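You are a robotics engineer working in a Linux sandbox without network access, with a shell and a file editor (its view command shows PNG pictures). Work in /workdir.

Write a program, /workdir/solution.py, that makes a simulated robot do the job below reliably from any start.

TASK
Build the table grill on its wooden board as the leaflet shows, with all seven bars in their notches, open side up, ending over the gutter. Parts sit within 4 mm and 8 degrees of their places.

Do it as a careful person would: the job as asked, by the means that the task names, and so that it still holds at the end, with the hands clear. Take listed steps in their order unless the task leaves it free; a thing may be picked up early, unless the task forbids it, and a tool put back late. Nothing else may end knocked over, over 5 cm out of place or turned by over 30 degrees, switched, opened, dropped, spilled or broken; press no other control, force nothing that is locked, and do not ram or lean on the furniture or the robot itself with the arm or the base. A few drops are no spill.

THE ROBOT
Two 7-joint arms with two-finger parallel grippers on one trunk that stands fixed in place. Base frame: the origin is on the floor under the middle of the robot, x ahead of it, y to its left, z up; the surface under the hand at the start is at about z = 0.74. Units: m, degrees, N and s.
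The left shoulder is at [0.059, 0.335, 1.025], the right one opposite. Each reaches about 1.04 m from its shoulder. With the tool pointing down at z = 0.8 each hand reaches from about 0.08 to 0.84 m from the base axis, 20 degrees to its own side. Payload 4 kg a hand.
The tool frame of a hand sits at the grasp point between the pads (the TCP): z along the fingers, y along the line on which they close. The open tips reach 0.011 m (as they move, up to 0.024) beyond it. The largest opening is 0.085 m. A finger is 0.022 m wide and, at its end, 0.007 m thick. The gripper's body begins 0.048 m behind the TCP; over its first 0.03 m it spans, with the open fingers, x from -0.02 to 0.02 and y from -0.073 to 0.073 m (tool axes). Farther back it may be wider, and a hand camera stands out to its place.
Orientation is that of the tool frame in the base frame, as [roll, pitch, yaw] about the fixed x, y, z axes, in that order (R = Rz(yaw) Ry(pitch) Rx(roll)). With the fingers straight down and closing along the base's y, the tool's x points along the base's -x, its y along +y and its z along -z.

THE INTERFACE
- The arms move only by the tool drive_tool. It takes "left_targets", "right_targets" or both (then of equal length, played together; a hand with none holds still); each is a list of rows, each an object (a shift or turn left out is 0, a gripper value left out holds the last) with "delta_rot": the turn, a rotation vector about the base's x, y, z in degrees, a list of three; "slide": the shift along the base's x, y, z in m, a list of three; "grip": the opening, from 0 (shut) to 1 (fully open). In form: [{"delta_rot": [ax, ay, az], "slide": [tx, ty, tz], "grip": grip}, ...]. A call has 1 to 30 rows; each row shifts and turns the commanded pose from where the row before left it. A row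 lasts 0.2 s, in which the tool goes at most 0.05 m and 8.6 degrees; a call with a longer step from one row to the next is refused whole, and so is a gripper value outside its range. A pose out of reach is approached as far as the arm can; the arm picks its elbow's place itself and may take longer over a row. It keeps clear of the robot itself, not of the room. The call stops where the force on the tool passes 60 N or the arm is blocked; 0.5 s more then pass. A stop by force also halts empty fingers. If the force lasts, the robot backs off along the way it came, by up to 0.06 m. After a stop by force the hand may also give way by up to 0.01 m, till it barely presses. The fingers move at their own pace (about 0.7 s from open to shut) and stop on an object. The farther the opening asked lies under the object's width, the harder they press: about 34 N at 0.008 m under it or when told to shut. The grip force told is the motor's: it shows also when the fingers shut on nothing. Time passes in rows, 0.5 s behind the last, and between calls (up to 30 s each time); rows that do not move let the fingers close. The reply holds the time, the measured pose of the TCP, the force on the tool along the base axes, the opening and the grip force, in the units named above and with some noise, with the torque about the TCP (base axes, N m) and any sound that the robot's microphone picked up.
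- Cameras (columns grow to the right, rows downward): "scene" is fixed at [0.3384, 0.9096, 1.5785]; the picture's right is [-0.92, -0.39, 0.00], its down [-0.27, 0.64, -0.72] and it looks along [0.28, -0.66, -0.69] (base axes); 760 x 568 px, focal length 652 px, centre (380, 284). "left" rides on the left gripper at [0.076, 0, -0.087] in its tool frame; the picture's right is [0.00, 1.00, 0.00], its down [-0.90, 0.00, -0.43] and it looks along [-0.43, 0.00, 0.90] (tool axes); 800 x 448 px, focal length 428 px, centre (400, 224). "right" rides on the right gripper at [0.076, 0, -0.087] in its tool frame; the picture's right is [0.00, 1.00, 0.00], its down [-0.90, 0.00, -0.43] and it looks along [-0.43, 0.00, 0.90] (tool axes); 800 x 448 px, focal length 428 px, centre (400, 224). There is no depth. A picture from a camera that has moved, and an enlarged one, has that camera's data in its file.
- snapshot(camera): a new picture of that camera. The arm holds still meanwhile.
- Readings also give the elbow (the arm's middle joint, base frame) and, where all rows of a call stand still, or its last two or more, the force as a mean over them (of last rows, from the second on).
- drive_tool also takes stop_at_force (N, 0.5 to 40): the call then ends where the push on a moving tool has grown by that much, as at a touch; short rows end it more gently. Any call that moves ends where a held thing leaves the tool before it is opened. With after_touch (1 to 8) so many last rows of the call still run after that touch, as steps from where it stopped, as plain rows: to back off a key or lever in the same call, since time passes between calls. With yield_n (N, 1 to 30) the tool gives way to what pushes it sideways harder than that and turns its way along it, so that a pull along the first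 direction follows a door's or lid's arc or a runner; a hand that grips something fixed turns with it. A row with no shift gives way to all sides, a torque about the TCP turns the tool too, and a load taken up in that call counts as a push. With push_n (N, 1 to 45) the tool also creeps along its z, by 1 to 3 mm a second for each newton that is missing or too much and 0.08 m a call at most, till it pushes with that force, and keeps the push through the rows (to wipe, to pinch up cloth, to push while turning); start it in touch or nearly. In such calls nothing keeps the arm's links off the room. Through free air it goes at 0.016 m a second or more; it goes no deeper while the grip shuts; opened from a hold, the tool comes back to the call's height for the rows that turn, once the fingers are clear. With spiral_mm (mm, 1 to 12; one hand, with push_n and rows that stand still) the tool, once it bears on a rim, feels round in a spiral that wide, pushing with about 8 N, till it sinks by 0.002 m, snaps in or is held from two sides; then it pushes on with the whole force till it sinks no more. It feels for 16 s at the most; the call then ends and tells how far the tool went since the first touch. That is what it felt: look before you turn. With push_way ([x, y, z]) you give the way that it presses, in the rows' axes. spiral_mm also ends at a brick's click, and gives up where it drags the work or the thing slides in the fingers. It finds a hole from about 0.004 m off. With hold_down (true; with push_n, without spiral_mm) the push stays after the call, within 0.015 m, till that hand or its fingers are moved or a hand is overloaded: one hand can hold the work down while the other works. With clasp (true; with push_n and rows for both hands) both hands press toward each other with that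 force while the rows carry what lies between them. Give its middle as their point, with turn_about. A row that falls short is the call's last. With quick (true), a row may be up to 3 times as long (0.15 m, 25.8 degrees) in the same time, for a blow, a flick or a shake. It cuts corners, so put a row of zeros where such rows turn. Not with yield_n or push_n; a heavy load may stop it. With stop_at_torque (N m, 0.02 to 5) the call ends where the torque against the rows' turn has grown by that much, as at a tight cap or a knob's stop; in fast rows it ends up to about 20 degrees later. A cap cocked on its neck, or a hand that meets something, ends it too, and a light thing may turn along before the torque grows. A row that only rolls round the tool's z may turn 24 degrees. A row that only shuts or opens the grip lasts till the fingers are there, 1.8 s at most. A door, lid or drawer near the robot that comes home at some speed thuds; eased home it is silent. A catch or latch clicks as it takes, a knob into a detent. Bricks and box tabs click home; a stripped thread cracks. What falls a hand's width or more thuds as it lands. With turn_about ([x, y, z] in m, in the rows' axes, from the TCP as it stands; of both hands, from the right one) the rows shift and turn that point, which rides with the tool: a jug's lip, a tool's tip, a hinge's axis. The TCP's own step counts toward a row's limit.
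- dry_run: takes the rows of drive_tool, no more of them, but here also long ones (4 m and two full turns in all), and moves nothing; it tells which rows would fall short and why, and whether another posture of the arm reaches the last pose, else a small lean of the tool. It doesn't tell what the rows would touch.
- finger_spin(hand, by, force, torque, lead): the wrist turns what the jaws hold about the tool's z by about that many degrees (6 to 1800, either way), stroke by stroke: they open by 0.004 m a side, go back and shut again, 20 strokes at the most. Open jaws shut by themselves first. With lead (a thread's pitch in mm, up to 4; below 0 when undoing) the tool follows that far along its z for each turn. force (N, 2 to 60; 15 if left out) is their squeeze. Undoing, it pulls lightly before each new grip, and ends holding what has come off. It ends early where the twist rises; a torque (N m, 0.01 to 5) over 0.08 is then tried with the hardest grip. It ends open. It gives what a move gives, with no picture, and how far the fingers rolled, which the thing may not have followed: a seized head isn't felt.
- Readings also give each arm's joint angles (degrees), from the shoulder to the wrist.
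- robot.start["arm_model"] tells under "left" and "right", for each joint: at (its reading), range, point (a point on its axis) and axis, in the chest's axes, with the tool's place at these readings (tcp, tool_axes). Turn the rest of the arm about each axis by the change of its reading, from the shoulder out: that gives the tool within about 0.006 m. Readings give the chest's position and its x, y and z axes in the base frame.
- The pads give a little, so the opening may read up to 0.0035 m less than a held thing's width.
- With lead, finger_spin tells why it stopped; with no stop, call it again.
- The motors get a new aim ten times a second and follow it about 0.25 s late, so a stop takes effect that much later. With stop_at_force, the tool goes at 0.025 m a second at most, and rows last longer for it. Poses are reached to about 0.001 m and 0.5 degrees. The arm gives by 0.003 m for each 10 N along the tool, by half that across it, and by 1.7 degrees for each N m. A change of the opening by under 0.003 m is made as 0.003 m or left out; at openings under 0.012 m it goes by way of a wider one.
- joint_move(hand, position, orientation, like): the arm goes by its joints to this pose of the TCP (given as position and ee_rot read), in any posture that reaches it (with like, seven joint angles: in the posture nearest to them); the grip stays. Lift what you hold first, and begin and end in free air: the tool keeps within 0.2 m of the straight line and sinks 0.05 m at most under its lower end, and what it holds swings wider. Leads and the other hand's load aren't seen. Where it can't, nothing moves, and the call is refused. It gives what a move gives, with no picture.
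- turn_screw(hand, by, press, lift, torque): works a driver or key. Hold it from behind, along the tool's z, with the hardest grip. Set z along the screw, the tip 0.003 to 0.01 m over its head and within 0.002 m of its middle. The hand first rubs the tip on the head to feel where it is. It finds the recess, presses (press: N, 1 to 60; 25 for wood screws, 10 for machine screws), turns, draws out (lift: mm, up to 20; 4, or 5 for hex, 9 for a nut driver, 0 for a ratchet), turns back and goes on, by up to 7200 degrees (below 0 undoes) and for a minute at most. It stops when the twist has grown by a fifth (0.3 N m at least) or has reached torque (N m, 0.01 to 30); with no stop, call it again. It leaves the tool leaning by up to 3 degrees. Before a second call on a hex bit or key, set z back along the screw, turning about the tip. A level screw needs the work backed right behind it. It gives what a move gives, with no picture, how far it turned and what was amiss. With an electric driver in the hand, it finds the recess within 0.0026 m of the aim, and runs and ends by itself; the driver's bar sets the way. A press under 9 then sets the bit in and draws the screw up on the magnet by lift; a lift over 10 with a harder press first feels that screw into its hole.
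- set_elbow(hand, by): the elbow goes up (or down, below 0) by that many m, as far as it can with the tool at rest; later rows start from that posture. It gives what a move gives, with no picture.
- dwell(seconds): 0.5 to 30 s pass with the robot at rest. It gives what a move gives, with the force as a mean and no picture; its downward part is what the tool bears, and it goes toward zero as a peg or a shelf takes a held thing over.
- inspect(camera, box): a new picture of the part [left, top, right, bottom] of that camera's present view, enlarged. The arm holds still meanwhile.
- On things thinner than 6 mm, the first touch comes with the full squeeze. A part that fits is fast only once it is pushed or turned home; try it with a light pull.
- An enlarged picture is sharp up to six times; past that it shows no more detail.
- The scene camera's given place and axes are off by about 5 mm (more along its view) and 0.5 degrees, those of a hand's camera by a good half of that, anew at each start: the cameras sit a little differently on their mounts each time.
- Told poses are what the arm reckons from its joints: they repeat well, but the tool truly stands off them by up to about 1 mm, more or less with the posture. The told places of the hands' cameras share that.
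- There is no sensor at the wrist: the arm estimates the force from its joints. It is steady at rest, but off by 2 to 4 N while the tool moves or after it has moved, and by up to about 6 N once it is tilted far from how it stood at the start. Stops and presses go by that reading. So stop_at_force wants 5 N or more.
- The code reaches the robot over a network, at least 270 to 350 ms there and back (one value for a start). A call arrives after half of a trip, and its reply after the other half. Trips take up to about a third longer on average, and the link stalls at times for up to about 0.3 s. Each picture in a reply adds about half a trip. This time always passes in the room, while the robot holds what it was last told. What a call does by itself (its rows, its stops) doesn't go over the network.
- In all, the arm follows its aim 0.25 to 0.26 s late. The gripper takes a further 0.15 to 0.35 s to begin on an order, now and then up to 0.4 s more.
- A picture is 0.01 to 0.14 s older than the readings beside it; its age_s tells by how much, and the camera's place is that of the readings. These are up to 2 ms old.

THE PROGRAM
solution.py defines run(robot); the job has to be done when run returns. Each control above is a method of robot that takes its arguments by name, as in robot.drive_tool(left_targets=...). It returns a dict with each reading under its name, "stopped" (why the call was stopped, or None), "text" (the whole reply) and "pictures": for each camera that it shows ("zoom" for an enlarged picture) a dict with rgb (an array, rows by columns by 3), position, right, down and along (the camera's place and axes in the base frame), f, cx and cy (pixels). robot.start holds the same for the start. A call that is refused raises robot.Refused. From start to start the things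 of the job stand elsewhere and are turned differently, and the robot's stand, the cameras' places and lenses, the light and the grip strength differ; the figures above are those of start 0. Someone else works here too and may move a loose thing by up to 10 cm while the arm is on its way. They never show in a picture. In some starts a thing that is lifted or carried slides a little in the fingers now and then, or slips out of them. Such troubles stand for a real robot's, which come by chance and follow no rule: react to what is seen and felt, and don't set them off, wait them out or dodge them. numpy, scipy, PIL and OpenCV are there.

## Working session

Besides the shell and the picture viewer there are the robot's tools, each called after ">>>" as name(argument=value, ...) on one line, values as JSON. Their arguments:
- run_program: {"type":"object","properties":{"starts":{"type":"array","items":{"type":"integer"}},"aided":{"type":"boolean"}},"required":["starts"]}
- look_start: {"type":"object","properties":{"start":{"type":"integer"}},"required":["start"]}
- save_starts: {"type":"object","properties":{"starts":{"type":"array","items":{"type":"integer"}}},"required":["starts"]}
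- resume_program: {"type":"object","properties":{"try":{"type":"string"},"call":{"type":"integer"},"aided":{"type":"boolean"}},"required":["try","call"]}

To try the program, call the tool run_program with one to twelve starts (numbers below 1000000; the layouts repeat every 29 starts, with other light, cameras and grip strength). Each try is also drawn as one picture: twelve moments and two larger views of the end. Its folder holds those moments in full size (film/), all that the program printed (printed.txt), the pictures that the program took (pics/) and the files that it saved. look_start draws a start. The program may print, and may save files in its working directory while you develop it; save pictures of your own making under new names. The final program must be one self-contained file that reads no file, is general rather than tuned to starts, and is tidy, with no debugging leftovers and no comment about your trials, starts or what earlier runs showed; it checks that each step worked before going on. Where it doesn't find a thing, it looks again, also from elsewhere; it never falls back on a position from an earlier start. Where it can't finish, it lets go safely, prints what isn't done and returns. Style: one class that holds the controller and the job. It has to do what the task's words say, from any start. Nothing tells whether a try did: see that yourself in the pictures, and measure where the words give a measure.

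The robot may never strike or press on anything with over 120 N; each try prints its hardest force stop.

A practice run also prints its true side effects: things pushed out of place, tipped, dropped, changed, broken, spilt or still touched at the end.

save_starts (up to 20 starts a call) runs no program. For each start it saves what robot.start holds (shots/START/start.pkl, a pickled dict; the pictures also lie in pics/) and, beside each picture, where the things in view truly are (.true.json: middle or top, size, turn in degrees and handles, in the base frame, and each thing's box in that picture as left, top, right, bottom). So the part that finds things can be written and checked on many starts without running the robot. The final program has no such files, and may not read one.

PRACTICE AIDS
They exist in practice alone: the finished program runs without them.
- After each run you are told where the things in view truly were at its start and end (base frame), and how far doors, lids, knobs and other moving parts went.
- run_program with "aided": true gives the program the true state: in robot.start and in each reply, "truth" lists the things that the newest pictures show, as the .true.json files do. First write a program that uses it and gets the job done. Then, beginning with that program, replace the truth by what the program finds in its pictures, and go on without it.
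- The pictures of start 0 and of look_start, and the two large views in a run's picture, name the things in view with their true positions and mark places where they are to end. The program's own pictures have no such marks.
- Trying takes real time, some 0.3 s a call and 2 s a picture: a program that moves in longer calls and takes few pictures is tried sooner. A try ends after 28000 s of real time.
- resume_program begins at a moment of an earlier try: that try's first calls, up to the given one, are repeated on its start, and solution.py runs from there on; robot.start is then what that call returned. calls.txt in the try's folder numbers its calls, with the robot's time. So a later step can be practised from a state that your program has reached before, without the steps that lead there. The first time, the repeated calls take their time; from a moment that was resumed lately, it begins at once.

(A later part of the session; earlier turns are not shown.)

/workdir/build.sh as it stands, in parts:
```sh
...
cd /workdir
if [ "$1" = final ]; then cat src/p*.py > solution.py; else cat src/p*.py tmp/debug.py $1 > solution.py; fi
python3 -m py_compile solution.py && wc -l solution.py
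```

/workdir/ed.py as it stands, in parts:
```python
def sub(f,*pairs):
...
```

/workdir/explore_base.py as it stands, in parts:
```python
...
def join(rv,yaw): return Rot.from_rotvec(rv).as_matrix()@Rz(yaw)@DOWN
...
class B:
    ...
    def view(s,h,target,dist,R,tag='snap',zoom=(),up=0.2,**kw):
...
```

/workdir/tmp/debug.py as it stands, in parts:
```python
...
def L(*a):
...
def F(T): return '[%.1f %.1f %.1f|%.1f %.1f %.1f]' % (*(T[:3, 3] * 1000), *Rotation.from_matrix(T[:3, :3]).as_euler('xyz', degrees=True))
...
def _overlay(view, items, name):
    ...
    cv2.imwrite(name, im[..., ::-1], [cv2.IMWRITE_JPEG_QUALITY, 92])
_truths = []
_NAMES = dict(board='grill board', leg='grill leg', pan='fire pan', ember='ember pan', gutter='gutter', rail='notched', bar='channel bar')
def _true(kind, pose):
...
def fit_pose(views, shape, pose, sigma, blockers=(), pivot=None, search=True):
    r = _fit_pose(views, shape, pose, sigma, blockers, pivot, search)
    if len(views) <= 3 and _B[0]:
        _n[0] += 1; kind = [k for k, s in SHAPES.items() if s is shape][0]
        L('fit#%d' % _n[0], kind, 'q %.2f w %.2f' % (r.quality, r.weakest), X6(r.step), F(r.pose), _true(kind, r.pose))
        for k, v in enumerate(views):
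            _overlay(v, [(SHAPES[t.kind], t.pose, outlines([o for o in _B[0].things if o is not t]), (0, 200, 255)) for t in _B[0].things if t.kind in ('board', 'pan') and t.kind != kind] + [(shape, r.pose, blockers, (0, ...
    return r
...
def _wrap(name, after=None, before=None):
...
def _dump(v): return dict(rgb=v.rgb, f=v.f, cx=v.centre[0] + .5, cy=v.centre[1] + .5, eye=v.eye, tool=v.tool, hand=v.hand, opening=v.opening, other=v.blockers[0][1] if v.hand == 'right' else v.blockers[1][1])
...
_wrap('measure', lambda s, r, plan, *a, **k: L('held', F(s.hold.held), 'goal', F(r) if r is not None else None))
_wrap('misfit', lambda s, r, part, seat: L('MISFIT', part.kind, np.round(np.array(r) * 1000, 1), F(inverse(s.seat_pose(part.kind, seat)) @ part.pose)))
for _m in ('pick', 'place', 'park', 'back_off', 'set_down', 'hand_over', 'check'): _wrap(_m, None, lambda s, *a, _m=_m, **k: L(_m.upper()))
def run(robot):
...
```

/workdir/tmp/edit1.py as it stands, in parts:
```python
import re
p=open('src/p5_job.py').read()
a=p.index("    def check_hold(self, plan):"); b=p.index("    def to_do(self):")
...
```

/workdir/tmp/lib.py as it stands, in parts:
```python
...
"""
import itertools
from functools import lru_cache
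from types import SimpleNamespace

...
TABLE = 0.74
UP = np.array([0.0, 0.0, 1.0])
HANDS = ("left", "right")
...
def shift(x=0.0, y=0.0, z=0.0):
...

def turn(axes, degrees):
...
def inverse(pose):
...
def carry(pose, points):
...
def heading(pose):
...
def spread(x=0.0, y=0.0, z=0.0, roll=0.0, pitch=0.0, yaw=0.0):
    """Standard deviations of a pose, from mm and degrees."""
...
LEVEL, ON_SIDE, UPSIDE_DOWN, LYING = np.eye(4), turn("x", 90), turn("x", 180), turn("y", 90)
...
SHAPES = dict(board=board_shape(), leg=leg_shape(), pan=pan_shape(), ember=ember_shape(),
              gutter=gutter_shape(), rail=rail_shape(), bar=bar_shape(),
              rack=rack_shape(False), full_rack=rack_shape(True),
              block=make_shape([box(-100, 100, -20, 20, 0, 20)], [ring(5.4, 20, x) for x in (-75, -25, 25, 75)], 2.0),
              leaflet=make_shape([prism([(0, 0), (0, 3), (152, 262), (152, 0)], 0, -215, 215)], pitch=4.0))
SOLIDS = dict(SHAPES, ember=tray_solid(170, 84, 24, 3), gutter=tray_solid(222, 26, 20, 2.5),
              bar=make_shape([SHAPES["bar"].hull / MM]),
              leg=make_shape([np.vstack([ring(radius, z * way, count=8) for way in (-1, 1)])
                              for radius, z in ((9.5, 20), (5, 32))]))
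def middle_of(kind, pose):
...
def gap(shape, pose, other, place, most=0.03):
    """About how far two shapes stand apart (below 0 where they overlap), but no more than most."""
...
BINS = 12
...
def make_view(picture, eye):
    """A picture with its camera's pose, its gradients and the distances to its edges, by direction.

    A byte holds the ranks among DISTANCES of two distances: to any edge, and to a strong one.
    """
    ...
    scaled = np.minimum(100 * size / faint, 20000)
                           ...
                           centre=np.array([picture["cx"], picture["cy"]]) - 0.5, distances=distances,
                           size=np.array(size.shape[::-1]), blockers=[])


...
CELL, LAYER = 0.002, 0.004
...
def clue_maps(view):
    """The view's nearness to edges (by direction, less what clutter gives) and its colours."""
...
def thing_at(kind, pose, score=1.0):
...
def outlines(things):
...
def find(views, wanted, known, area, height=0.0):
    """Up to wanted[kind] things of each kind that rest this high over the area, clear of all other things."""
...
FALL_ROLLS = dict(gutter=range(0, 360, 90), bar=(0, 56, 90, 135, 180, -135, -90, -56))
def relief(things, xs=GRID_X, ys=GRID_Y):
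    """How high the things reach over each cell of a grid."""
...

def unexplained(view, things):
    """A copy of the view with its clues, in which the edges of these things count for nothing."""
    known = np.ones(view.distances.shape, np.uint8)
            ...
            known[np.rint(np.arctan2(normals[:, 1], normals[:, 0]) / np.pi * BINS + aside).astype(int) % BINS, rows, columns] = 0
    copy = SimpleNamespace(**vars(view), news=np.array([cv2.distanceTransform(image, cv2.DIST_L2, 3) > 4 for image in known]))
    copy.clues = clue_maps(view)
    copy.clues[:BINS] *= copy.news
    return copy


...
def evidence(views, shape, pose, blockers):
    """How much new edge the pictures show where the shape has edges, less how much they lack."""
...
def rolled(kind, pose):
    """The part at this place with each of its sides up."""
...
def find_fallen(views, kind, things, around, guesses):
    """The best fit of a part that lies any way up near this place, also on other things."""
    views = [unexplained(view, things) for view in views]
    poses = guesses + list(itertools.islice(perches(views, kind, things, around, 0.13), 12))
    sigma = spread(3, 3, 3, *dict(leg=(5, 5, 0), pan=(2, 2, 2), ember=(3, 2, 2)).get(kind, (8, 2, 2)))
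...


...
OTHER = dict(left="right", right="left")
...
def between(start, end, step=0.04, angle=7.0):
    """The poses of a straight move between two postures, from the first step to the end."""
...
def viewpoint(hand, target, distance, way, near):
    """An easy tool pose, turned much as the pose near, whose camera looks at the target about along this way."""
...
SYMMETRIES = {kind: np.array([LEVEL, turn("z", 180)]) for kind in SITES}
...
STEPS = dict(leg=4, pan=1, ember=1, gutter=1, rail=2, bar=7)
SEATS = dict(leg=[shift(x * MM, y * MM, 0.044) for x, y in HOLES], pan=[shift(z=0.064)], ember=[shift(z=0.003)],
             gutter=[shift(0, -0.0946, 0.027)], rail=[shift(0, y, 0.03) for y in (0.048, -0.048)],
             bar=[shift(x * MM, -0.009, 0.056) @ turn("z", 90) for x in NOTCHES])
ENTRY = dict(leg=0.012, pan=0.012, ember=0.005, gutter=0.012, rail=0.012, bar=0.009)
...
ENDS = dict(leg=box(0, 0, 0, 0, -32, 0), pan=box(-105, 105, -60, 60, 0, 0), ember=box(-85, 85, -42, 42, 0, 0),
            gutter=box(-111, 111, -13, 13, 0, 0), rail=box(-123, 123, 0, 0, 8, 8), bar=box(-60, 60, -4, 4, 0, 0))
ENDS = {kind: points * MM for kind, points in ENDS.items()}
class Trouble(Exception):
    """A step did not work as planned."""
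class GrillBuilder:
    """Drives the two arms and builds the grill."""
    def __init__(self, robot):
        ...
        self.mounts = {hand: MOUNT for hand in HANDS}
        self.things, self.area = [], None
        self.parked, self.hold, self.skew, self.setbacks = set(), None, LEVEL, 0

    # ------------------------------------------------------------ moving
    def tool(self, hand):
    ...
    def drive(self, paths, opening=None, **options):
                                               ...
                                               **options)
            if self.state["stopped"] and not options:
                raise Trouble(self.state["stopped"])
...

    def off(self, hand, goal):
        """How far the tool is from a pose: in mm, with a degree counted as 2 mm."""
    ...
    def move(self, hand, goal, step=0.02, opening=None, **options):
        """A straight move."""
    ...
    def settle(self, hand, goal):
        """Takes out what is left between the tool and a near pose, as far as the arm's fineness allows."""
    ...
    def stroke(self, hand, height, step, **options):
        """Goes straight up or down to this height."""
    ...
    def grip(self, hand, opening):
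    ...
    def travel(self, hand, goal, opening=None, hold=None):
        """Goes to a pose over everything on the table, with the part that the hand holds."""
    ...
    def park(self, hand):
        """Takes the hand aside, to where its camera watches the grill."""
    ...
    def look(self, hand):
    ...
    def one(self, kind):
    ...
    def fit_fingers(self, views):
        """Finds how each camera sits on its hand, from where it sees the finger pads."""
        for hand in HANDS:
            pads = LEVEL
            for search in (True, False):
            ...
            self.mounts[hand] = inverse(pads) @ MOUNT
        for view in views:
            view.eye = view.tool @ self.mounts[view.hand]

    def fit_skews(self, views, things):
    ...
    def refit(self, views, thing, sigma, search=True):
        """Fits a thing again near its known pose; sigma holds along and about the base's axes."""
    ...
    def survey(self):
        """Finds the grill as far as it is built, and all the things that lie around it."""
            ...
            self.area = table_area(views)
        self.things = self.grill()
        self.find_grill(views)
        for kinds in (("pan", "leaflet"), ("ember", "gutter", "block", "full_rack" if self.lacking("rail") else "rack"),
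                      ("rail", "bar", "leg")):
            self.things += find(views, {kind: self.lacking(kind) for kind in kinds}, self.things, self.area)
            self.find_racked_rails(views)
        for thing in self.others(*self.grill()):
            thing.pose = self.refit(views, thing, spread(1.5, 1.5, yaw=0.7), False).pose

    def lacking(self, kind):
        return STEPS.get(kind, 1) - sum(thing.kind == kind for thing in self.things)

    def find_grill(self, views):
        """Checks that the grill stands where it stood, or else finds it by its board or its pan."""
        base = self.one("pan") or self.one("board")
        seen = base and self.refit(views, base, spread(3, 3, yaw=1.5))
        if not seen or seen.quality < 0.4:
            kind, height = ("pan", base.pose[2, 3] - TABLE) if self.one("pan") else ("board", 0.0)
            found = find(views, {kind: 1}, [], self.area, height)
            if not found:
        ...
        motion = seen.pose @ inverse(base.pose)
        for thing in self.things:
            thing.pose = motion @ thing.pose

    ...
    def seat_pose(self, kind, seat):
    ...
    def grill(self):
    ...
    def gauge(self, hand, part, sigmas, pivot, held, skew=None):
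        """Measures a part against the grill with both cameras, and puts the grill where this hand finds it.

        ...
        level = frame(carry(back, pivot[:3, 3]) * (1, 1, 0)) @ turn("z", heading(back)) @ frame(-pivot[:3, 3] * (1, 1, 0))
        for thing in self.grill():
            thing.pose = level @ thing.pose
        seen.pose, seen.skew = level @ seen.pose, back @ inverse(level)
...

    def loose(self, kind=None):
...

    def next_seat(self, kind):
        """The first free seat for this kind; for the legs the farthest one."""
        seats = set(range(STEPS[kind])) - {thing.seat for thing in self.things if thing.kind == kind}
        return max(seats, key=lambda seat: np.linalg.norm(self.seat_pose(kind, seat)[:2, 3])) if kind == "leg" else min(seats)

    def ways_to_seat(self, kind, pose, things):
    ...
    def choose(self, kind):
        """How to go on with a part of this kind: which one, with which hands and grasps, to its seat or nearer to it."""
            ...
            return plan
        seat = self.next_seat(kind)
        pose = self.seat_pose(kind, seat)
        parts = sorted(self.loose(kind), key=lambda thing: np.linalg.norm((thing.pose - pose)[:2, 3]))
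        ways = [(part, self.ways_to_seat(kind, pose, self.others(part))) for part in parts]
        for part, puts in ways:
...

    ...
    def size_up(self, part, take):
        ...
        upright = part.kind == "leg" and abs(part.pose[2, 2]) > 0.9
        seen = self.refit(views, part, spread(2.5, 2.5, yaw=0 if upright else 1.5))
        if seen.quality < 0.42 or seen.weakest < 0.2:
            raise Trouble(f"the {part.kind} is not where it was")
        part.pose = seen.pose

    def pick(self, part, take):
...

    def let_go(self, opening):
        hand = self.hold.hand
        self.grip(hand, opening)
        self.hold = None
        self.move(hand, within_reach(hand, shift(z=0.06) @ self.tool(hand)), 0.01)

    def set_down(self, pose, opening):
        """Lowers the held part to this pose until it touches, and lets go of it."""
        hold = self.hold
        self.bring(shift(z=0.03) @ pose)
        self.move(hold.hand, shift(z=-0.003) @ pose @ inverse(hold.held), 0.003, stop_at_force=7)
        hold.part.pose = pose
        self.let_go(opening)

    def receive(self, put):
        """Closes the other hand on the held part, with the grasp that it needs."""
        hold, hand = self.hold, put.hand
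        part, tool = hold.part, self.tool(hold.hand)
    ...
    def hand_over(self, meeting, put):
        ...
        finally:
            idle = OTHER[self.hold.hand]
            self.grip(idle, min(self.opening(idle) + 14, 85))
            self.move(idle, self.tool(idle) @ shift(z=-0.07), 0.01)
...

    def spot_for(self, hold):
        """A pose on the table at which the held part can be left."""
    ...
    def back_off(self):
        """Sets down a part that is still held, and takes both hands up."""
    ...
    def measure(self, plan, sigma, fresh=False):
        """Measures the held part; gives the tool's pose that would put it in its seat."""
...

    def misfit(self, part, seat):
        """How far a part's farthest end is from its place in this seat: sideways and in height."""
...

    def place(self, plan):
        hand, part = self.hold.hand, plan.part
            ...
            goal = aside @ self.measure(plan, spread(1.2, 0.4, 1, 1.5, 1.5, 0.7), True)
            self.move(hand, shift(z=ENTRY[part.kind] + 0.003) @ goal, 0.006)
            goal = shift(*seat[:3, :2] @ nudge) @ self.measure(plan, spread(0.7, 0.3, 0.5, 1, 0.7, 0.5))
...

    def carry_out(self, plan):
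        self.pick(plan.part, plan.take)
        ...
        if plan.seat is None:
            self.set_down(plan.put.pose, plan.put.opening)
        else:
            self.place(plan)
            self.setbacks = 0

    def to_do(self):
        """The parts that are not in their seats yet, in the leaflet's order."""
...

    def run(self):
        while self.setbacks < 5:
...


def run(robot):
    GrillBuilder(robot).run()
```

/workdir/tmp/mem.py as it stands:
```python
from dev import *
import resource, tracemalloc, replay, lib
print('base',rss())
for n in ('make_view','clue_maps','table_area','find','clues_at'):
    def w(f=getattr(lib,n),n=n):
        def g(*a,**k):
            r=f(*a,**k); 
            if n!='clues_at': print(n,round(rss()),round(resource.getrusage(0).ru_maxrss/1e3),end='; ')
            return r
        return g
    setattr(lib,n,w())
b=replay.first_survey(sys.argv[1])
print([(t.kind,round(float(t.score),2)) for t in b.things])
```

```bash
cd /workdir && PYTHONPATH=. python3 - <<'E'
from ed import *
f='src/p0_head.py'
sub(f,('import itertools\n','import itertools\nfrom contextlib import suppress\n'))
f='src/p2_vision.py'
sub(f,('size=np.array(size.shape[::-1]), blockers=[])','size=np.array(size.shape[::-1]), blockers=[], news=np.broadcast_to(True, distances.shape))'))
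f='src/p3_find.py'
sub(f,('''    copy = SimpleNamespace(**vars(view), news=np.array([cv2.distanceTransform(image, cv2.DIST_L2, 3) > 4 for image in known]))
    copy.clues = clue_maps(view)
    copy.clues[:BINS] *= copy.news
    return copy
''','''    view.news = np.array([cv2.distanceTransform(image, cv2.DIST_L2, 3) > 4 for image in known])
    view.clues = clue_maps(view)
    view.clues[:BINS] *= view.news
'''),
('''def unexplained(view, things):
    """A copy of the view with its clues, in which the edges of these things count for nothing."""''','''def discount(view, things):
    """Gives the view clues in which the edges of these things count for nothing."""'''),
('''    views = [unexplained(view, things) for view in views]
''','''    for view in views:
        discount(view, things)
'''))
f='src/p5_job.py'
sub(f,('''        self.things, self.area = [], None
        self.parked, self.hold, self.skew, self.setbacks = set(), None, LEVEL, 0
''','''        self.things, self.area, self.falls = [], None, {}
        self.parked, self.hold, self.skew, self.setbacks = set(), None, LEVEL, 0
'''),
('''            if self.state["stopped"] and not options:''','''            if self.hold and self.opening(self.hold.hand) < 1.3:
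                self.lose_hold()
                raise Trouble("the fingers are empty")
            if self.state["stopped"] and not options:'''),
('''        self.things = self.grill()
        self.find_grill(views)
        for kinds in''','''        self.find_grill(views)
        fallen = [part for part in self.loose() if part.fallen]
        self.things = self.others(*fallen)
        for part in fallen:
            self.falls[part.kind] = middle_of(part.kind, part.pose)
            self.hunt(part.kind)
        known = self.things = self.grill() + [part for part in self.loose() if part.fallen]
        for kinds in'''),
('''            self.things += find(views, {kind: self.lacking(kind) for kind in kinds}, self.things, self.area)
''','''            self.things = self.things + find(views, {kind: self.lacking(kind) for kind in kinds}, self.things, self.area)
'''),
('''        for thing in self.others(*self.grill()):
            thing.pose = self.refit(views, thing, spread(1.5, 1.5, yaw=0.7), False).pose

''','''        for thing in self.others(*known):
            thing.pose = self.refit(views, thing, spread(1.5, 1.5, yaw=0.7), False).pose
        for kind in STEPS:
            if self.lacking(kind) and not first:
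                self.hunt(kind)
        if any(map(self.lacking, STEPS)) and self.setbacks < 3:
            raise Trouble("a part is missing")

    def hunt(self, kind):
        """Looks from four sides for a part near where one of its kind fell, or else at the grill."""
        place = self.falls.get(kind, self.one("board").pose[:3, 3])
        ground = relief(self.things, *(middle + CELL * np.arange(-25, 26) for middle in place[:2]))
        place = np.r_[place[:2], min(ground.mean(), TABLE + 0.12)]
        hand, views = HANDS[int(place[1] < 0)], []
        self.park(OTHER[hand])
        for bearing in np.arange(0, 360, 90) + 30 * self.setbacks:
            way = turn("yz", (24, bearing))[:3, :3] @ -UP
            self.travel(hand, viewpoint(hand, place, 0.34, way, self.tool(hand)), 85)
            views.append(self.look(hand))
        seats = self.free_seats(kind) if kind == self.to_do()[0] else []
        seen = find_fallen(views, kind, self.things, place, [self.seat_pose(kind, seat) for seat in seats])
        if seen.quality > 0.5 and seen.evidence > 0:
            part = thing_at(kind, seen.pose)
            part.fallen = True
            self.things.append(part)
            for seat in seats:
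                if self.sits(part, seat, 0.0025):
                    self.take_as_seated(part, seat)

'''),
('''        for thing in self.things:
            thing.pose = motion @ thing.pose''','''        for thing in self.grill():
            thing.pose = motion @ thing.pose'''),
('''    def find_grill(self, views):
        """Checks that the grill stands where it stood, or else finds it by its board or its pan."""
        base = self.one("pan") or self.one("board")
        seen = base and self.refit(views, base, spread(3, 3, yaw=1.5))
        if not seen or seen.quality < 0.4:
            kind, height = ("pan", base.pose[2, 3] - TABLE) if self.one("pan") else ("board", 0.0)
''','''    def find_grill(self, views):
        """Checks that the grill stands where it stood, or else finds it by its board or its pan."""
        kind, height = ("board", 0.0) if "pan" in self.to_do() else ("pan", SEATS["pan"][0][2, 3])
        base = self.one(kind)
        seen = base and self.refit(views, base, spread(3, 3, yaw=1.5))
        if not seen or seen.quality < 0.4:
'''),
('''    def next_seat(self, kind):
        """The first free seat for this kind; for the legs the farthest one."""
        seats = set(range(STEPS[kind])) - {thing.seat for thing in self.things if thing.kind == kind}
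        return max(seats, key=lambda seat: np.linalg.norm(self.seat_pose(kind, seat)[:2, 3])) if kind == "leg" else min(seats)
''','''    def free_seats(self, kind):
        """The free seats for this kind in the order of filling; for the legs the farthest one first."""
        seats = set(range(STEPS[kind])) - {thing.seat for thing in self.things if thing.kind == kind}
        return sorted(seats, key=lambda seat: -np.linalg.norm(self.seat_pose(kind, seat)[:2, 3]) if kind == "leg" else seat)

    def sits(self, part, seat, slack):
        """Whether a part is down in this seat, with none of its ends off by more than the slack (m)."""
        ends = ENDS[part.kind]
        gaps = min((carry(part.pose, ends) - carry(self.seat_pose(part.kind, seat) @ symmetry, ends)
                    for symmetry in SYMMETRIES[part.kind]), key=np.linalg.norm)
        return max(np.linalg.norm(gaps[:, :2], axis=1).max(), 0.8 * np.abs(gaps[:, 2]).max(), 1.3 * gaps[:, 2].mean()) < slack

    def take_as_seated(self, part, seat):
        """Counts a part to the grill. The fire pan keeps the play with which it stands on its legs."""
        pose = self.seat_pose(part.kind, seat)
        if part.kind == "pan":
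            offset = inverse(pose) @ part.pose
            pose = pose @ shift(*offset[:2, 3]) @ turn("z", heading(offset))
        part.pose, part.seat, part.fallen = pose, seat, False

    def check_seat(self, hand, part, seat, lengthwise, skew=None):
        """Sees that a part lies in its seat; else it counts as fallen."""
        part.pose, part.seat, part.fallen = self.seat_pose(part.kind, seat), None, True
        seen = self.gauge(hand, part, [spread(lengthwise, 1.5, 1, 1, 1, 1)], part.pose, False, skew)
        part.pose = seen.pose
        if seen.quality < 0.38 or not self.sits(part, seat, 0.0033):
            raise Trouble(f"the {part.kind} does not lie in its seat")
        self.take_as_seated(part, seat)

    def check_bars(self):
        """Looks at all the bars once more, from above."""
        middle = self.seat_pose("bar", 3)[:3, 3]
        hand = HANDS[int(middle[1] < 0)]
        self.park(OTHER[hand])
        for part in sorted((thing for thing in self.things if thing.kind == "bar"), key=lambda bar: bar.seat):
            if part.seat % 4 == 0:
                self.travel(hand, viewpoint(hand, self.seat_pose("bar", part.seat + 1)[:3, 3], 0.27, -UP, self.tool(hand)), 85)
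            self.check_seat(hand, part, part.seat, 5)
'''),
('''        seat = self.next_seat(kind)
''','''        seat = self.free_seats(kind)[0]
'''),
('''        ways = [(part, self.ways_to_seat''','''        parts = [part for part in parts if part.fallen and any(
            gap(SOLIDS[kind], part.pose, SOLIDS[thing.kind], thing.pose) < 0.005 for thing in self.grill())] or parts
        ways = [(part, self.ways_to_seat'''),
('''        seen = self.refit(views, part, spread(2.5, 2.5, yaw=0 if upright else 1.5))
        if seen.quality < 0.42 or seen.weakest < 0.2:
            raise Trouble(f"the {part.kind} is not where it was")
        part.pose = seen.pose
''','''        askew = spread(z=1.5, roll=1.5, pitch=1.5) * part.fallen
        seen = self.refit(views, part, spread(2.5, 2.5, yaw=0 if upright else 1.5) + askew)
        if seen.quality < 0.42 or seen.weakest < 0.2:
            raise Trouble(f"the {part.kind} is not where it was")
        part.pose = seen.pose
        if part.kind in FALL_ROLLS:
            others = self.others(part)
            rival = likeliest(views, part.kind, rolled(part.kind, part.pose)[1:], others, spread(1, 2, 2, 5, 0.5, 0.5))[0]
            if rival.evidence > 1.2 * evidence(views, SHAPES[part.kind], part.pose, outlines(others)) + 30:
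                part.fallen = True
                raise Trouble(f"the {part.kind} lies on another side")
'''),
('''    def let_go(self, opening):''','''    def lose_hold(self):
        """Notes that the held part has left the hand, and about where."""
        hold, self.hold = self.hold, None
        hold.part.pose, hold.part.fallen = self.tool(hold.hand) @ hold.held, True

    def let_go(self, opening):'''),
('''        self.grip(hand, opening)
        self.hold = None
''','''        self.lose_hold()
        self.grip(hand, opening)
'''),
('''        hold.part.pose = pose
        self.let_go(opening)
''','''        self.let_go(opening)
'''),
('''            idle = OTHER[self.hold.hand]
''','''            idle = OTHER[self.hold.hand] if self.hold else put.hand
'''),
('''            self.set_down(plan.put.pose, plan.put.opening)
        else:
            self.place(plan)
            self.setbacks = 0
''','''            self.set_down(plan.put.pose, plan.put.opening)
            plan.part.pose, plan.part.fallen = plan.put.pose, False
        else:
            self.place(plan)
'''))
between(f,'''        hold = self.hold
        if hold and self.opening(hold.hand) > 1.3:''','''        for hand in HANDS:
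            if self.tool(hand)[2, 3] < TABLE + 0.22''','''        hold = self.hold
        if hold:
            opening = max(hold.opening, self.opening(hold.hand) + 6)
            if hold.origin is not None and self.off(hold.hand, hold.origin @ inverse(hold.held)) < 5:
                self.let_go(opening)
            else:
                hold.width = self.opening(hold.hand)
                self.set_down(self.spot_for(hold) if hold.origin is None or hold.part.fallen else hold.origin, opening)
''')
between(f,'''    def misfit(self''','''    def place(self''','')
between(f,'''            self.move(hand, shift(z=ENTRY[part.kind] + 0.003) @ goal, 0.006)''','''    def carry_out''','''            if self.move(hand, shift(z=ENTRY[part.kind] + 0.003) @ goal, 0.005, stop_at_force=10):
                raise Trouble(f"the {part.kind} met something on its way to the seat")
            goal = shift(*seat[:3, :2] @ nudge) @ self.measure(plan, spread(0.7, 0.3, 0.5, 1, 0.7, 0.5))
            self.settle(hand, shift(z=self.tool(hand)[2, 3] - goal[2, 3]) @ goal)
            self.stroke(hand, goal[2, 3] - 0.003, 0.002, stop_at_force=7)
            goal = self.measure(plan, spread(0.7, 0.3, 0.7, 1, 1.8, 0.5))
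            if self.sits(part, plan.seat, 0.0032):
                break
            self.stroke(hand, goal[2, 3] + 0.05, 0.01)
        else:
            raise Trouble(f"the {part.kind} does not go into its seat")
        self.let_go(plan.put.opening)
        self.check_seat(hand, part, plan.seat, 1.5, self.skew)

''')
between(f,'''    def run(self):''','''def run(robot)''','''    def finish(self):
        """Lets go of whatever is still held, takes the hands aside and tells what is left to do."""
        with suppress(Trouble, self.robot.Refused):
            self.back_off()
        with suppress(Trouble, self.robot.Refused):
            if self.hold:
                self.stroke(self.hold.hand, TABLE, 0.005, stop_at_force=7)
                self.let_go(self.opening(self.hold.hand) + 12)
        for hand in HANDS if self.things else ():
            with suppress(Trouble, self.robot.Refused):
                self.park(hand)
        if self.to_do():
            print("not done:", ", ".join(self.to_do()))

    def run(self):
        least = len(self.to_do())
        while self.setbacks < 8:
            try:
                self.back_off()
                self.survey()
                while self.to_do():
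                    self.carry_out(self.choose(self.to_do()[0]))
                    if len(self.to_do()) < least:
                        least, self.setbacks = len(self.to_do()), 0
                if self.setbacks < 3:
                    self.check_bars()
                break
            except (Trouble, self.robot.Refused):
                self.setbacks += 1
        self.finish()


''')
f='tmp/debug.py'
sub(f,('''_wrap('misfit', lambda s, r, part, seat: L('MISFIT', part.kind, np.round(np.array(r) * 1000, 1), F(inverse(s.seat_pose(part.kind, seat)) @ part.pose)))''',
'''_wrap('sits', lambda s, r, part, seat, slack: np.linalg.norm((s.seat_pose(part.kind, seat) - part.pose)[:3, 3]) < .02 and L('MISFIT', part.kind, r, F(inverse(s.seat_pose(part.kind, seat)) @ part.pose)))
_find_fallen = find_fallen
def find_fallen(views, kind, things, around, guesses):
    t = time.process_time(); r = _find_fallen(views, kind, things, around, guesses); _n[0] += 1
    msg = 'HUNT#%d %s ev %.0f q %.2f w %.2f %s %s' % (_n[0], kind, r.evidence, r.quality, r.weakest, F(r.pose), _true(kind, r.pose)); L(msg, 'around', around * 1000, 'cpu %.1f' % (time.process_time() - t))
    for k, v in enumerate(views): _overlay(v, [(SHAPES[kind], r.pose, outlines(things), (0, 255, 0))], 'f%03d_%d.jpg' % (_n[0], k))
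    pickle.dump(dict(views=[_dump(v) for v in views], kind=kind, things=things, around=around, guesses=guesses, result=r, truths=_truths[-4:]), open('h%03d.pkl' % _n[0], 'wb'))
    return r
_likeliest = likeliest
def likeliest(views, kind, poses, things, sigma):
    _quiet.append(1); r = _likeliest(views, kind, poses, things, sigma); _quiet.pop()
    if len(views) == 2:
        b = _B[0]; part = [t for t in b.things if all(t is not o for o in things)][0]
        L('RIVAL own %.0f' % evidence(views, SHAPES[kind], part.pose, outlines(things)), ' '.join('%.0f@%.0f' % (s.evidence, Rotation.from_matrix((inverse(part.pose) @ s.pose)[:3, :3]).as_euler('xyz', degrees=True)[0]) for s in r[:3]))
        pickle.dump(dict(views=[_dump(v) for v in views], kind=kind, things=things, pose=part.pose), open('u%03d.pkl' % _n[0], 'wb'))
    return r'''),
('''    if len(views) <= 3 and _B[0]:''','''    if len(views) <= 3 and _B[0] and not _quiet:'''),
('''_truths = []
''','''_truths = []; _quiet = []
'''),
("'hand_over', 'check'):","'hand_over', 'check_bars', 'hunt', 'finish'):"))
E
cat > tmp/drops.py <<'E'
_rng = np.random.default_rng(int(time.time() * 1000) % 100000)
_drv = GrillBuilder.drive; _armed = [None]; _done = set()
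CHANCE = dict(leg=.3, pan=.35, ember=.5, gutter=.6, rail=.45, bar=.45)
_place = GrillBuilder.place
def _place2(s, plan):
    key = (plan.part.kind, plan.seat)
    if key not in _done:
        _done.add(key)
        if _rng.random() < CHANCE[plan.part.kind]: _armed[0] = min(_rng.random() * 1.25, 1)
    return _place(s, plan)
def _drive2(s, paths, opening=None, **o):
    if _armed[0] is not None and s.hold and len(paths.get(s.hold.hand, ())) > 3:
        h = s.hold.hand; path = paths[h]; k = max(int(_armed[0] * len(path)), 1); _armed[0] = None
        _drv(s, {h: path[:k]}); L('TEST DROP', s.hold.part.kind, F(s.tool(h) @ s.hold.held), k, len(path)); print('%.0f' % s.state['clock'], 'DROP', s.hold.part.kind, k, len(path))
        w = s.opening(h); _drv(s, {h: []}, w + 5); _drv(s, {h: []}, w + 14); return _drv(s, {h: []}, 0)
    return _drv(s, paths, opening, **o)
GrillBuilder.place = _place2; GrillBuilder.drive = _drive2
E
./build.sh tmp/drops.py && ./py tmp/mem.py 016_start32 | tail -c 400; python3 -m pyflakes tmp/lib.py 2>&1 | head
```

```text
1895 solution.py
15 330; table_area 355 417; find 316 417; find 316 454; find 316 454; find 316 454; [('board', 0.57), ('pan', 0.42), ('leaflet', 0.42), ('gutter', 0.56), ('block', 0.5), ('ember', 0.48), ('rack', 0.35), ('rail', 0.58), ('rail', 0.58), ('leg', 0.48), ('leg', 0.47), ('leg', 0.43), ('bar', 0.38), ('bar', 0.36), ('bar', 0.34), ('bar', 0.33), ('bar', 0.28), ('leg', 0.27), ('bar', 0.25), ('bar', 0.25)]
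python3.13: No module named pyflakes
```

>>> run_program(starts=[58,60,61,63,64,69], aided=true)

```text
start 58: the program ran to its end; ended at 805 s after 325 calls; force stops 0; side effects: none; picture: runs/017_start58/film.png
truly, at the start (base frame, m): wooden grill board middle [0.639, 0.139, 0.752], turned 109.0 degrees; steel grill leg middle [0.431, 0.265, 0.772], turned 55.0 degrees; steel grill leg middle [0.478, 0.282, 0.772], turned 113.0 degrees; steel grill leg middle [0.442, -0.177, 0.772], turned 3.0 degrees; steel grill leg middle [0.423, 0.077, 0.772], turned 170.0 degrees; black fire pan middle [0.707, 0.467, 0.78], turned 162.0 degrees; brown ember pan middle [0.496, 0.46, 0.752], turned -87.0 degrees; brass grease gutter middle [0.806, -0.043, 0.75], turned -88.0 degrees; notched rail middle [0.692, -0.192, 0.765], turned -87.0 degrees; notched rail middle [0.74, -0.19, 0.765], turned -87.0 degrees; steel channel bar middle [0.547, -0.138, 0.748], turned 69.0 degrees; steel channel bar middle [0.405, -0.031, 0.748], turned 179.0 degrees; steel channel bar middle [0.548, -0.058, 0.748], turned -93.0 degrees; steel channel bar middle [0.555, -0.202, 0.748], turned -89.0 degrees; steel channel bar middle [0.502, -0.246, 0.748], turned -83.0 degrees; steel channel bar middle [0.534, -0.301, 0.748], turned -89.0 degrees
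truly, at the end (base frame, m): wooden grill board middle [0.639, 0.138, 0.752], turned 109.0 degrees; steel grill leg middle [0.549, 0.218, 0.784], turned -16.0 degrees; steel grill leg middle [0.662, 0.257, 0.784], turned 41.0 degrees; steel grill leg middle [0.616, 0.02, 0.784], turned 37.0 degrees; steel grill leg middle [0.73, 0.058, 0.784], turned 114.0 degrees; black fire pan middle [0.625, 0.133, 0.844], turned -71.0 degrees; brown ember pan middle [0.64, 0.137, 0.819], turned 109.0 degrees; brass grease gutter middle [0.806, -0.043, 0.75], turned -88.0 degrees; notched rail middle [0.692, -0.192, 0.765], turned -87.0 degrees; notched rail middle [0.74, -0.19, 0.765], turned -87.0 degrees; steel channel bar middle [0.547, -0.138, 0.748], turned 69.0 degrees; steel channel bar middle [0.405, -0.031, 0.748], turned 179.0 degrees; steel channel bar middle [0.548, -0.058, 0.748], turned -93.0 degrees; steel channel bar middle [0.555, -0.202, 0.748], turned -89.0 degrees; steel channel bar middle [0.502, -0.246, 0.748], turned -83.0 degrees; steel channel bar middle [0.534, -0.301, 0.748], turned -89.0 degrees
337 TROUBLE pick the gutter lies on another side
379 TROUBLE choose no gutter can be found and reached
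444 TROUBLE choose no gutter can be found and reached
507 TROUBLE choose no gutter can be found and reached
575 TROUBLE choose no gutter can be found and reached
640 TROUBLE choose no gutter can be found and reached
706 TROUBLE choose no gutter can be found and reached
769 TROUBLE choose no gutter can be found and reached
not done: gutter, rail, rail, bar, bar, bar, bar, bar, bar, bar
end 805.1 seated 6

start 60: the program ran to its end; ended at 1315 s after 522 calls; force stops 0; side effects: none; picture: runs/017_start60/film.png
truly, at the start (base frame, m): wooden grill board middle [0.59, -0.013, 0.752], turned -89.0 degrees; steel grill leg middle [0.425, -0.094, 0.772], turned 2.0 degrees; steel grill leg middle [0.65, -0.211, 0.772], turned 77.0 degrees; steel grill leg middle [0.461, -0.13, 0.772], turned 48.0 degrees; steel grill leg middle [0.413, -0.205, 0.772], turned -27.0 degrees; black fire pan middle [0.672, 0.393, 0.78], turned 90.0 degrees; brown ember pan middle [0.481, 0.423, 0.752], turned -87.0 degrees; brass grease gutter middle [0.737, -0.013, 0.75], turned -88.0 degrees; notched rail middle [0.709, -0.345, 0.765], turned -83.0 degrees; notched rail middle [0.757, -0.339, 0.765], turned -83.0 degrees; steel channel bar middle [0.534, -0.175, 0.748], turned -89.0 degrees; steel channel bar middle [0.53, -0.225, 0.748], turned -91.0 degrees; steel channel bar middle [0.517, -0.267, 0.748], turned -94.0 degrees; steel channel bar middle [0.51, -0.314, 0.748], turned -90.0 degrees; steel channel bar middle [0.522, -0.36, 0.748], turned -89.0 degrees; steel channel bar middle [0.536, -0.412, 0.748], turned -85.0 degrees
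truly, at the end (base frame, m): wooden grill board middle [0.59, -0.013, 0.752], turned -89.0 degrees; steel grill leg middle [0.531, -0.119, 0.784], turned 17.0 degrees; steel grill leg middle [0.651, -0.118, 0.784], turned 168.0 degrees; steel grill leg middle [0.649, 0.093, 0.784], turned -12.0 degrees; steel grill leg middle [0.529, 0.091, 0.784], turned 20.0 degrees; black fire pan middle [0.573, -0.014, 0.844], turned -89.0 degrees; brown ember pan middle [0.589, -0.013, 0.819], turned 91.0 degrees; brass grease gutter middle [0.739, -0.01, 0.75], turned -85.0 degrees; notched rail middle [0.709, -0.345, 0.765], turned -83.0 degrees; notched rail middle [0.757, -0.339, 0.765], turned -83.0 degrees; steel channel bar middle [0.641, -0.259, 0.748], turned 0.0 degrees; steel channel bar middle [0.53, -0.225, 0.748], turned -91.0 degrees; steel channel bar middle [0.517, -0.267, 0.748], turned -94.0 degrees; steel channel bar middle [0.51, -0.314, 0.748], turned -90.0 degrees; steel channel bar middle [0.522, -0.36, 0.748], turned -89.0 degrees; steel channel bar middle [0.536, -0.412, 0.748], turned -85.0 degrees
102 DROP leg 11 11
107 TROUBLE drive the fingers are empty
225 DROP leg 9 11
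234 TROUBLE drive the fingers are empty
235 TROUBLE drive stopped in row 3 (right hand): the held thing left the tool; the commanded pose is now the measured one
476 DROP ember 12 37
481 TROUBLE drive the fingers are empty
556 TROUBLE survey a part is missing
701 TROUBLE drive the fingers are empty
787 TROUBLE pick the hand met something on its way to the gutter
882 TROUBLE check_hold the gutter is not between the fingers
927 TROUBLE choose no gutter can be found and reached
1045 TROUBLE check_hold the gutter is not between the fingers
1142 TROUBLE check_hold the gutter is not between the fingers
1238 TROUBLE check_hold the gutter is not between the fingers
1277 TROUBLE choose no gutter can be found and reached
not done: gutter, rail, rail, bar, bar, bar, bar, bar, bar, bar
end 1315.2 seated 6

start 61: the program ran to its end; ended at 779 s after 340 calls; force stops 0; side effects: none; picture: runs/017_start61/film.png
truly, at the start (base frame, m): wooden grill board middle [0.619, -0.009, 0.752], turned -90.0 degrees; steel grill leg middle [0.501, 0.013, 0.772], turned -95.0 degrees; steel grill leg middle [0.685, 0.216, 0.772], turned -121.0 degrees; steel grill leg middle [0.494, 0.129, 0.772], turned -86.0 degrees; steel grill leg middle [0.473, -0.115, 0.772], turned 12.0 degrees; black fire pan middle [0.795, 0.414, 0.78], turned 96.0 degrees; brown ember pan middle [0.604, 0.344, 0.752], turned -107.0 degrees; brass grease gutter middle [0.762, -0.031, 0.75], turned -80.0 degrees; notched rail middle [0.685, -0.299, 0.765], turned -96.0 degrees; notched rail middle [0.733, -0.305, 0.765], turned -96.0 degrees; steel channel bar middle [0.56, -0.182, 0.748], turned -89.0 degrees; steel channel bar middle [0.506, -0.232, 0.748], turned -91.0 degrees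; steel channel bar middle [0.534, -0.265, 0.748], turned -90.0 degrees; steel channel bar middle [0.515, -0.32, 0.748], turned -102.0 degrees; steel channel bar middle [0.582, -0.558, 0.748], turned -127.0 degrees; steel channel bar middle [0.48, -0.396, 0.748], turned 79.0 degrees
truly, at the end (base frame, m): wooden grill board middle [0.619, -0.009, 0.752], turned -90.0 degrees; steel grill leg middle [0.501, 0.013, 0.772], turned -95.0 degrees; steel grill leg middle [0.56, -0.115, 0.784], turned 57.0 degrees; steel grill leg middle [0.678, 0.096, 0.784], turned -176.0 degrees; steel grill leg middle [0.68, -0.113, 0.784], turned -63.0 degrees; black fire pan middle [0.795, 0.414, 0.78], turned 96.0 degrees; brown ember pan middle [0.604, 0.344, 0.752], turned -107.0 degrees; brass grease gutter middle [0.762, -0.031, 0.75], turned -80.0 degrees; notched rail middle [0.685, -0.299, 0.765], turned -96.0 degrees; notched rail middle [0.733, -0.305, 0.765], turned -96.0 degrees; steel channel bar middle [0.56, -0.182, 0.748], turned -89.0 degrees; steel channel bar middle [0.506, -0.232, 0.748], turned -91.0 degrees; steel channel bar middle [0.534, -0.265, 0.748], turned -90.0 degrees; steel channel bar middle [0.515, -0.32, 0.748], turned -102.0 degrees; steel channel bar middle [0.582, -0.558, 0.748], turned -127.0 degrees; steel channel bar middle [0.48, -0.396, 0.748], turned 79.0 degrees
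112 DROP leg 3 4
117 TROUBLE drive the fingers are empty
185 TROUBLE survey a part is missing
254 TROUBLE survey a part is missing
400 TROUBLE choose no leg can be found and reached
453 TROUBLE survey a part is missing
506 TROUBLE survey a part is missing
558 TROUBLE choose no leg can be found and reached
610 TROUBLE choose no leg can be found and reached
662 TROUBLE choose no leg can be found and reached
714 TROUBLE choose no leg can be found and reached
768 TROUBLE choose no leg can be found and reached
not done: leg, pan, ember, gutter, rail, rail, bar, bar, bar, bar, bar, bar, bar
end 779.0 seated 3

start 63: the program ran to its end; ended at 482 s after 235 calls; force stops 0; side effects: none; picture: runs/017_start63/film.png
truly, at the start (base frame, m): wooden grill board middle [0.625, 0.047, 0.752], turned -85.0 degrees; steel grill leg middle [0.423, 0.064, 0.772], turned -11.0 degrees; steel grill leg middle [0.503, 0.107, 0.749], turned -143.0 degrees; steel grill leg middle [0.649, -0.139, 0.772], turned -27.0 degrees; steel grill leg middle [0.645, 0.249, 0.772], turned 82.0 degrees; black fire pan middle [0.715, 0.446, 0.78], turned 122.0 degrees; brown ember pan middle [0.465, 0.345, 0.752], turned -91.0 degrees; brass grease gutter middle [0.798, 0.065, 0.75], turned -73.0 degrees; notched rail middle [0.74, -0.29, 0.765], turned -85.0 degrees; notched rail middle [0.788, -0.286, 0.765], turned -85.0 degrees; steel channel bar middle [0.521, -0.141, 0.748], turned -94.0 degrees; steel channel bar middle [0.623, -0.497, 0.748], turned -117.0 degrees; steel channel bar middle [0.555, -0.188, 0.748], turned -89.0 degrees; steel channel bar middle [0.606, -0.245, 0.748], turned 90.0 degrees; steel channel bar middle [0.596, -0.306, 0.748],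 turned -86.0 degrees; steel channel bar middle [0.52, -0.348, 0.748], turned -92.0 degrees
truly, at the end (base frame, m): wooden grill board middle [0.625, 0.047, 0.752], turned -85.0 degrees; steel grill leg middle [0.423, 0.064, 0.772], turned -11.0 degrees; steel grill leg middle [0.503, 0.107, 0.749], turned -143.0 degrees; steel grill leg middle [0.694, -0.052, 0.784], turned -100.0 degrees; steel grill leg middle [0.645, 0.249, 0.772], turned 82.0 degrees; black fire pan middle [0.715, 0.446, 0.78], turned 122.0 degrees; brown ember pan middle [0.465, 0.345, 0.752], turned -91.0 degrees; brass grease gutter middle [0.798, 0.065, 0.75], turned -73.0 degrees; notched rail middle [0.74, -0.29, 0.765], turned -85.0 degrees; notched rail middle [0.788, -0.286, 0.765], turned -85.0 degrees; steel channel bar middle [0.521, -0.141, 0.748], turned -94.0 degrees; steel channel bar middle [0.623, -0.497, 0.748], turned -117.0 degrees; steel channel bar middle [0.555, -0.188, 0.748], turned -89.0 degrees; steel channel bar middle [0.606, -0.245, 0.748], turned 90.0 degrees; steel channel bar middle [0.596, -0.306, 0.748], turned -86.0 degrees; steel channel bar middle [0.52, -0.348, 0.748], turned -92.0 degrees
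solution.py:1831: UserWarning: Gimbal lock detected. Setting third angle to zero since it is not possible to uniquely determine all angles.
  if after: after(self, r, *a, **k)
62 DROP leg 2 4
67 TROUBLE drive the fingers are empty
168 TROUBLE travel the right hand does not get to its place
212 TROUBLE travel the right hand does not get to its place
256 TROUBLE travel the right hand does not get to its place
299 TROUBLE travel the right hand does not get to its place
342 TROUBLE travel the right hand does not get to its place
384 TROUBLE travel the right hand does not get to its place
426 TROUBLE travel the right hand does not get to its place
471 TROUBLE travel the right hand does not get to its place
482 TROUBLE travel the right hand does not get to its place
not done: leg, leg, leg, pan, ember, gutter, rail, rail, bar, bar, bar, bar, bar, bar, bar
end 481.9 seated 1

start 64: the program ran to its end; ended at 1113 s after 473 calls; force stops 0; side effects: none; picture: runs/017_start64/film.png
truly, at the start (base frame, m): wooden grill board middle [0.709, 0.053, 0.752], turned -89.0 degrees; steel grill leg middle [0.512, 0.419, 0.772], turned 74.0 degrees; steel grill leg middle [0.627, 0.224, 0.772], turned 125.0 degrees; steel grill leg middle [0.707, -0.118, 0.772], turned -173.0 degrees; steel grill leg middle [0.59, 0.136, 0.772], turned 173.0 degrees; black fire pan middle [0.765, 0.457, 0.78], turned 22.0 degrees; brown ember pan middle [0.547, 0.3, 0.752], turned -95.0 degrees; brass grease gutter middle [0.851, 0.009, 0.75], turned 87.0 degrees; notched rail middle [0.757, -0.269, 0.765], turned -94.0 degrees; notched rail middle [0.805, -0.273, 0.765], turned -94.0 degrees; steel channel bar middle [0.576, -0.112, 0.748], turned -89.0 degrees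; steel channel bar middle [0.576, -0.187, 0.748], turned -87.0 degrees; steel channel bar middle [0.7, -0.258, 0.748], turned -5.0 degrees; steel channel bar middle [0.466, -0.204, 0.748], turned 180.0 degrees; steel channel bar middle [0.556, -0.324, 0.748], turned -95.0 degrees; steel channel bar middle [0.608, -0.471, 0.748], turned 119.0 degrees
truly, at the end (base frame, m): wooden grill board middle [0.709, 0.053, 0.752], turned -89.0 degrees; steel grill leg middle [0.65, -0.053, 0.784], turned 106.0 degrees; steel grill leg middle [0.768, 0.159, 0.784], turned -160.0 degrees; steel grill leg middle [0.77, -0.051, 0.784], turned 121.0 degrees; steel grill leg middle [0.648, 0.157, 0.784], turned 33.0 degrees; black fire pan middle [0.693, 0.053, 0.844], turned -90.0 degrees; brown ember pan middle [0.709, 0.053, 0.819], turned -89.0 degrees; brass grease gutter middle [0.851, 0.009, 0.75], turned 87.0 degrees; notched rail middle [0.757, -0.269, 0.765], turned -94.0 degrees; notched rail middle [0.805, -0.273, 0.765], turned -94.0 degrees; steel channel bar middle [0.576, -0.112, 0.748], turned -89.0 degrees; steel channel bar middle [0.576, -0.187, 0.748], turned -87.0 degrees; steel channel bar middle [0.7, -0.258, 0.748], turned -5.0 degrees; steel channel bar middle [0.466, -0.204, 0.748], turned 180.0 degrees; steel channel bar middle [0.556, -0.324, 0.748], turned -95.0 degrees; steel channel bar middle [0.608, -0.471, 0.748], turned 119.0 degrees
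109 DROP leg 3 7
114 TROUBLE drive the fingers are empty
233 DROP leg 8 11
238 TROUBLE drive the fingers are empty
347 DROP leg 17 17
351 TROUBLE drive the fingers are empty
422 TROUBLE pick the gutter lies on another side
550 DROP ember 1 16
554 TROUBLE drive the fingers are empty
666 TROUBLE choose no gutter can be found and reached
713 TROUBLE choose no gutter can be found and reached
776 TROUBLE choose no gutter can be found and reached
836 TROUBLE choose no gutter can be found and reached
897 TROUBLE choose no gutter can be found and reached
957 TROUBLE choose no gutter can be found and reached
1020 TROUBLE choose no gutter can be found and reached
1082 TROUBLE choose no gutter can be found and reached
not done: gutter, rail, rail, bar, bar, bar, bar, bar, bar, bar
end 1113.3 seated 6

start 69: the program ran to its end; ended at 949 s after 378 calls; force stops 0; side effects: none; picture: runs/017_start69/film.png
truly, at the start (base frame, m): wooden grill board middle [0.636, -0.01, 0.752], turned -90.0 degrees; steel grill leg middle [0.514, 0.119, 0.772], turned 165.0 degrees; steel grill leg middle [0.705, 0.241, 0.772], turned -166.0 degrees; steel grill leg middle [0.424, -0.16, 0.772], turned 97.0 degrees; steel grill leg middle [0.518, -0.363, 0.772], turned 26.0 degrees; black fire pan middle [0.731, 0.405, 0.78], turned -165.0 degrees; brown ember pan middle [0.498, 0.246, 0.752], turned -82.0 degrees; brass grease gutter middle [0.755, 0.0, 0.75], turned -90.0 degrees; notched rail middle [0.683, -0.319, 0.765], turned -83.0 degrees; notched rail middle [0.73, -0.313, 0.765], turned -83.0 degrees; steel channel bar middle [0.551, -0.18, 0.748], turned -86.0 degrees; steel channel bar middle [0.526, -0.22, 0.748], turned -91.0 degrees; steel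 channel bar middle [0.534, -0.265, 0.748], turned -90.0 degrees; steel channel bar middle [0.542, -0.322, 0.748], turned -94.0 degrees; steel channel bar middle [0.414, -0.335, 0.748], turned 0.0 degrees; steel channel bar middle [0.521, -0.406, 0.748], turned -86.0 degrees
truly, at the end (base frame, m): wooden grill board middle [0.636, -0.01, 0.752], turned -90.0 degrees; steel grill leg middle [0.576, -0.115, 0.784], turned 179.0 degrees; steel grill leg middle [0.696, 0.094, 0.784], turned -136.0 degrees; steel grill leg middle [0.696, -0.116, 0.784], turned 140.0 degrees; steel grill leg middle [0.577, 0.095, 0.784], turned 0.0 degrees; black fire pan middle [0.621, -0.011, 0.844], turned -90.0 degrees; brown ember pan middle [0.635, -0.011, 0.819], turned -91.0 degrees; brass grease gutter middle [0.755, 0.0, 0.75], turned -90.0 degrees; notched rail middle [0.683, -0.319, 0.765], turned -83.0 degrees; notched rail middle [0.73, -0.313, 0.765], turned -83.0 degrees; steel channel bar middle [0.551, -0.18, 0.748], turned -86.0 degrees; steel channel bar middle [0.526, -0.22, 0.748], turned -91.0 degrees; steel channel bar middle [0.534, -0.265, 0.748], turned -90.0 degrees; steel channel bar middle [0.542, -0.322, 0.748], turned -94.0 degrees; steel channel bar middle [0.414, -0.335, 0.748], turned 0.0 degrees; steel channel bar middle [0.521, -0.406, 0.748], turned -86.0 degrees
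64 DROP leg 8 9
69 TROUBLE drive the fingers are empty
314 TROUBLE pick the gutter lies on another side
460 DROP ember 14 16
465 TROUBLE drive the fingers are empty
533 TROUBLE choose no gutter can be found and reached
597 TROUBLE choose no gutter can be found and reached
660 TROUBLE choose no gutter can be found and reached
726 TROUBLE choose no gutter can be found and reached
788 TROUBLE choose no gutter can be found and reached
852 TROUBLE choose no gutter can be found and reached
915 TROUBLE choose no gutter can be found and reached
not done: gutter, rail, rail, bar, bar, bar, bar, bar, bar, bar
end 948.6 seated 6
```

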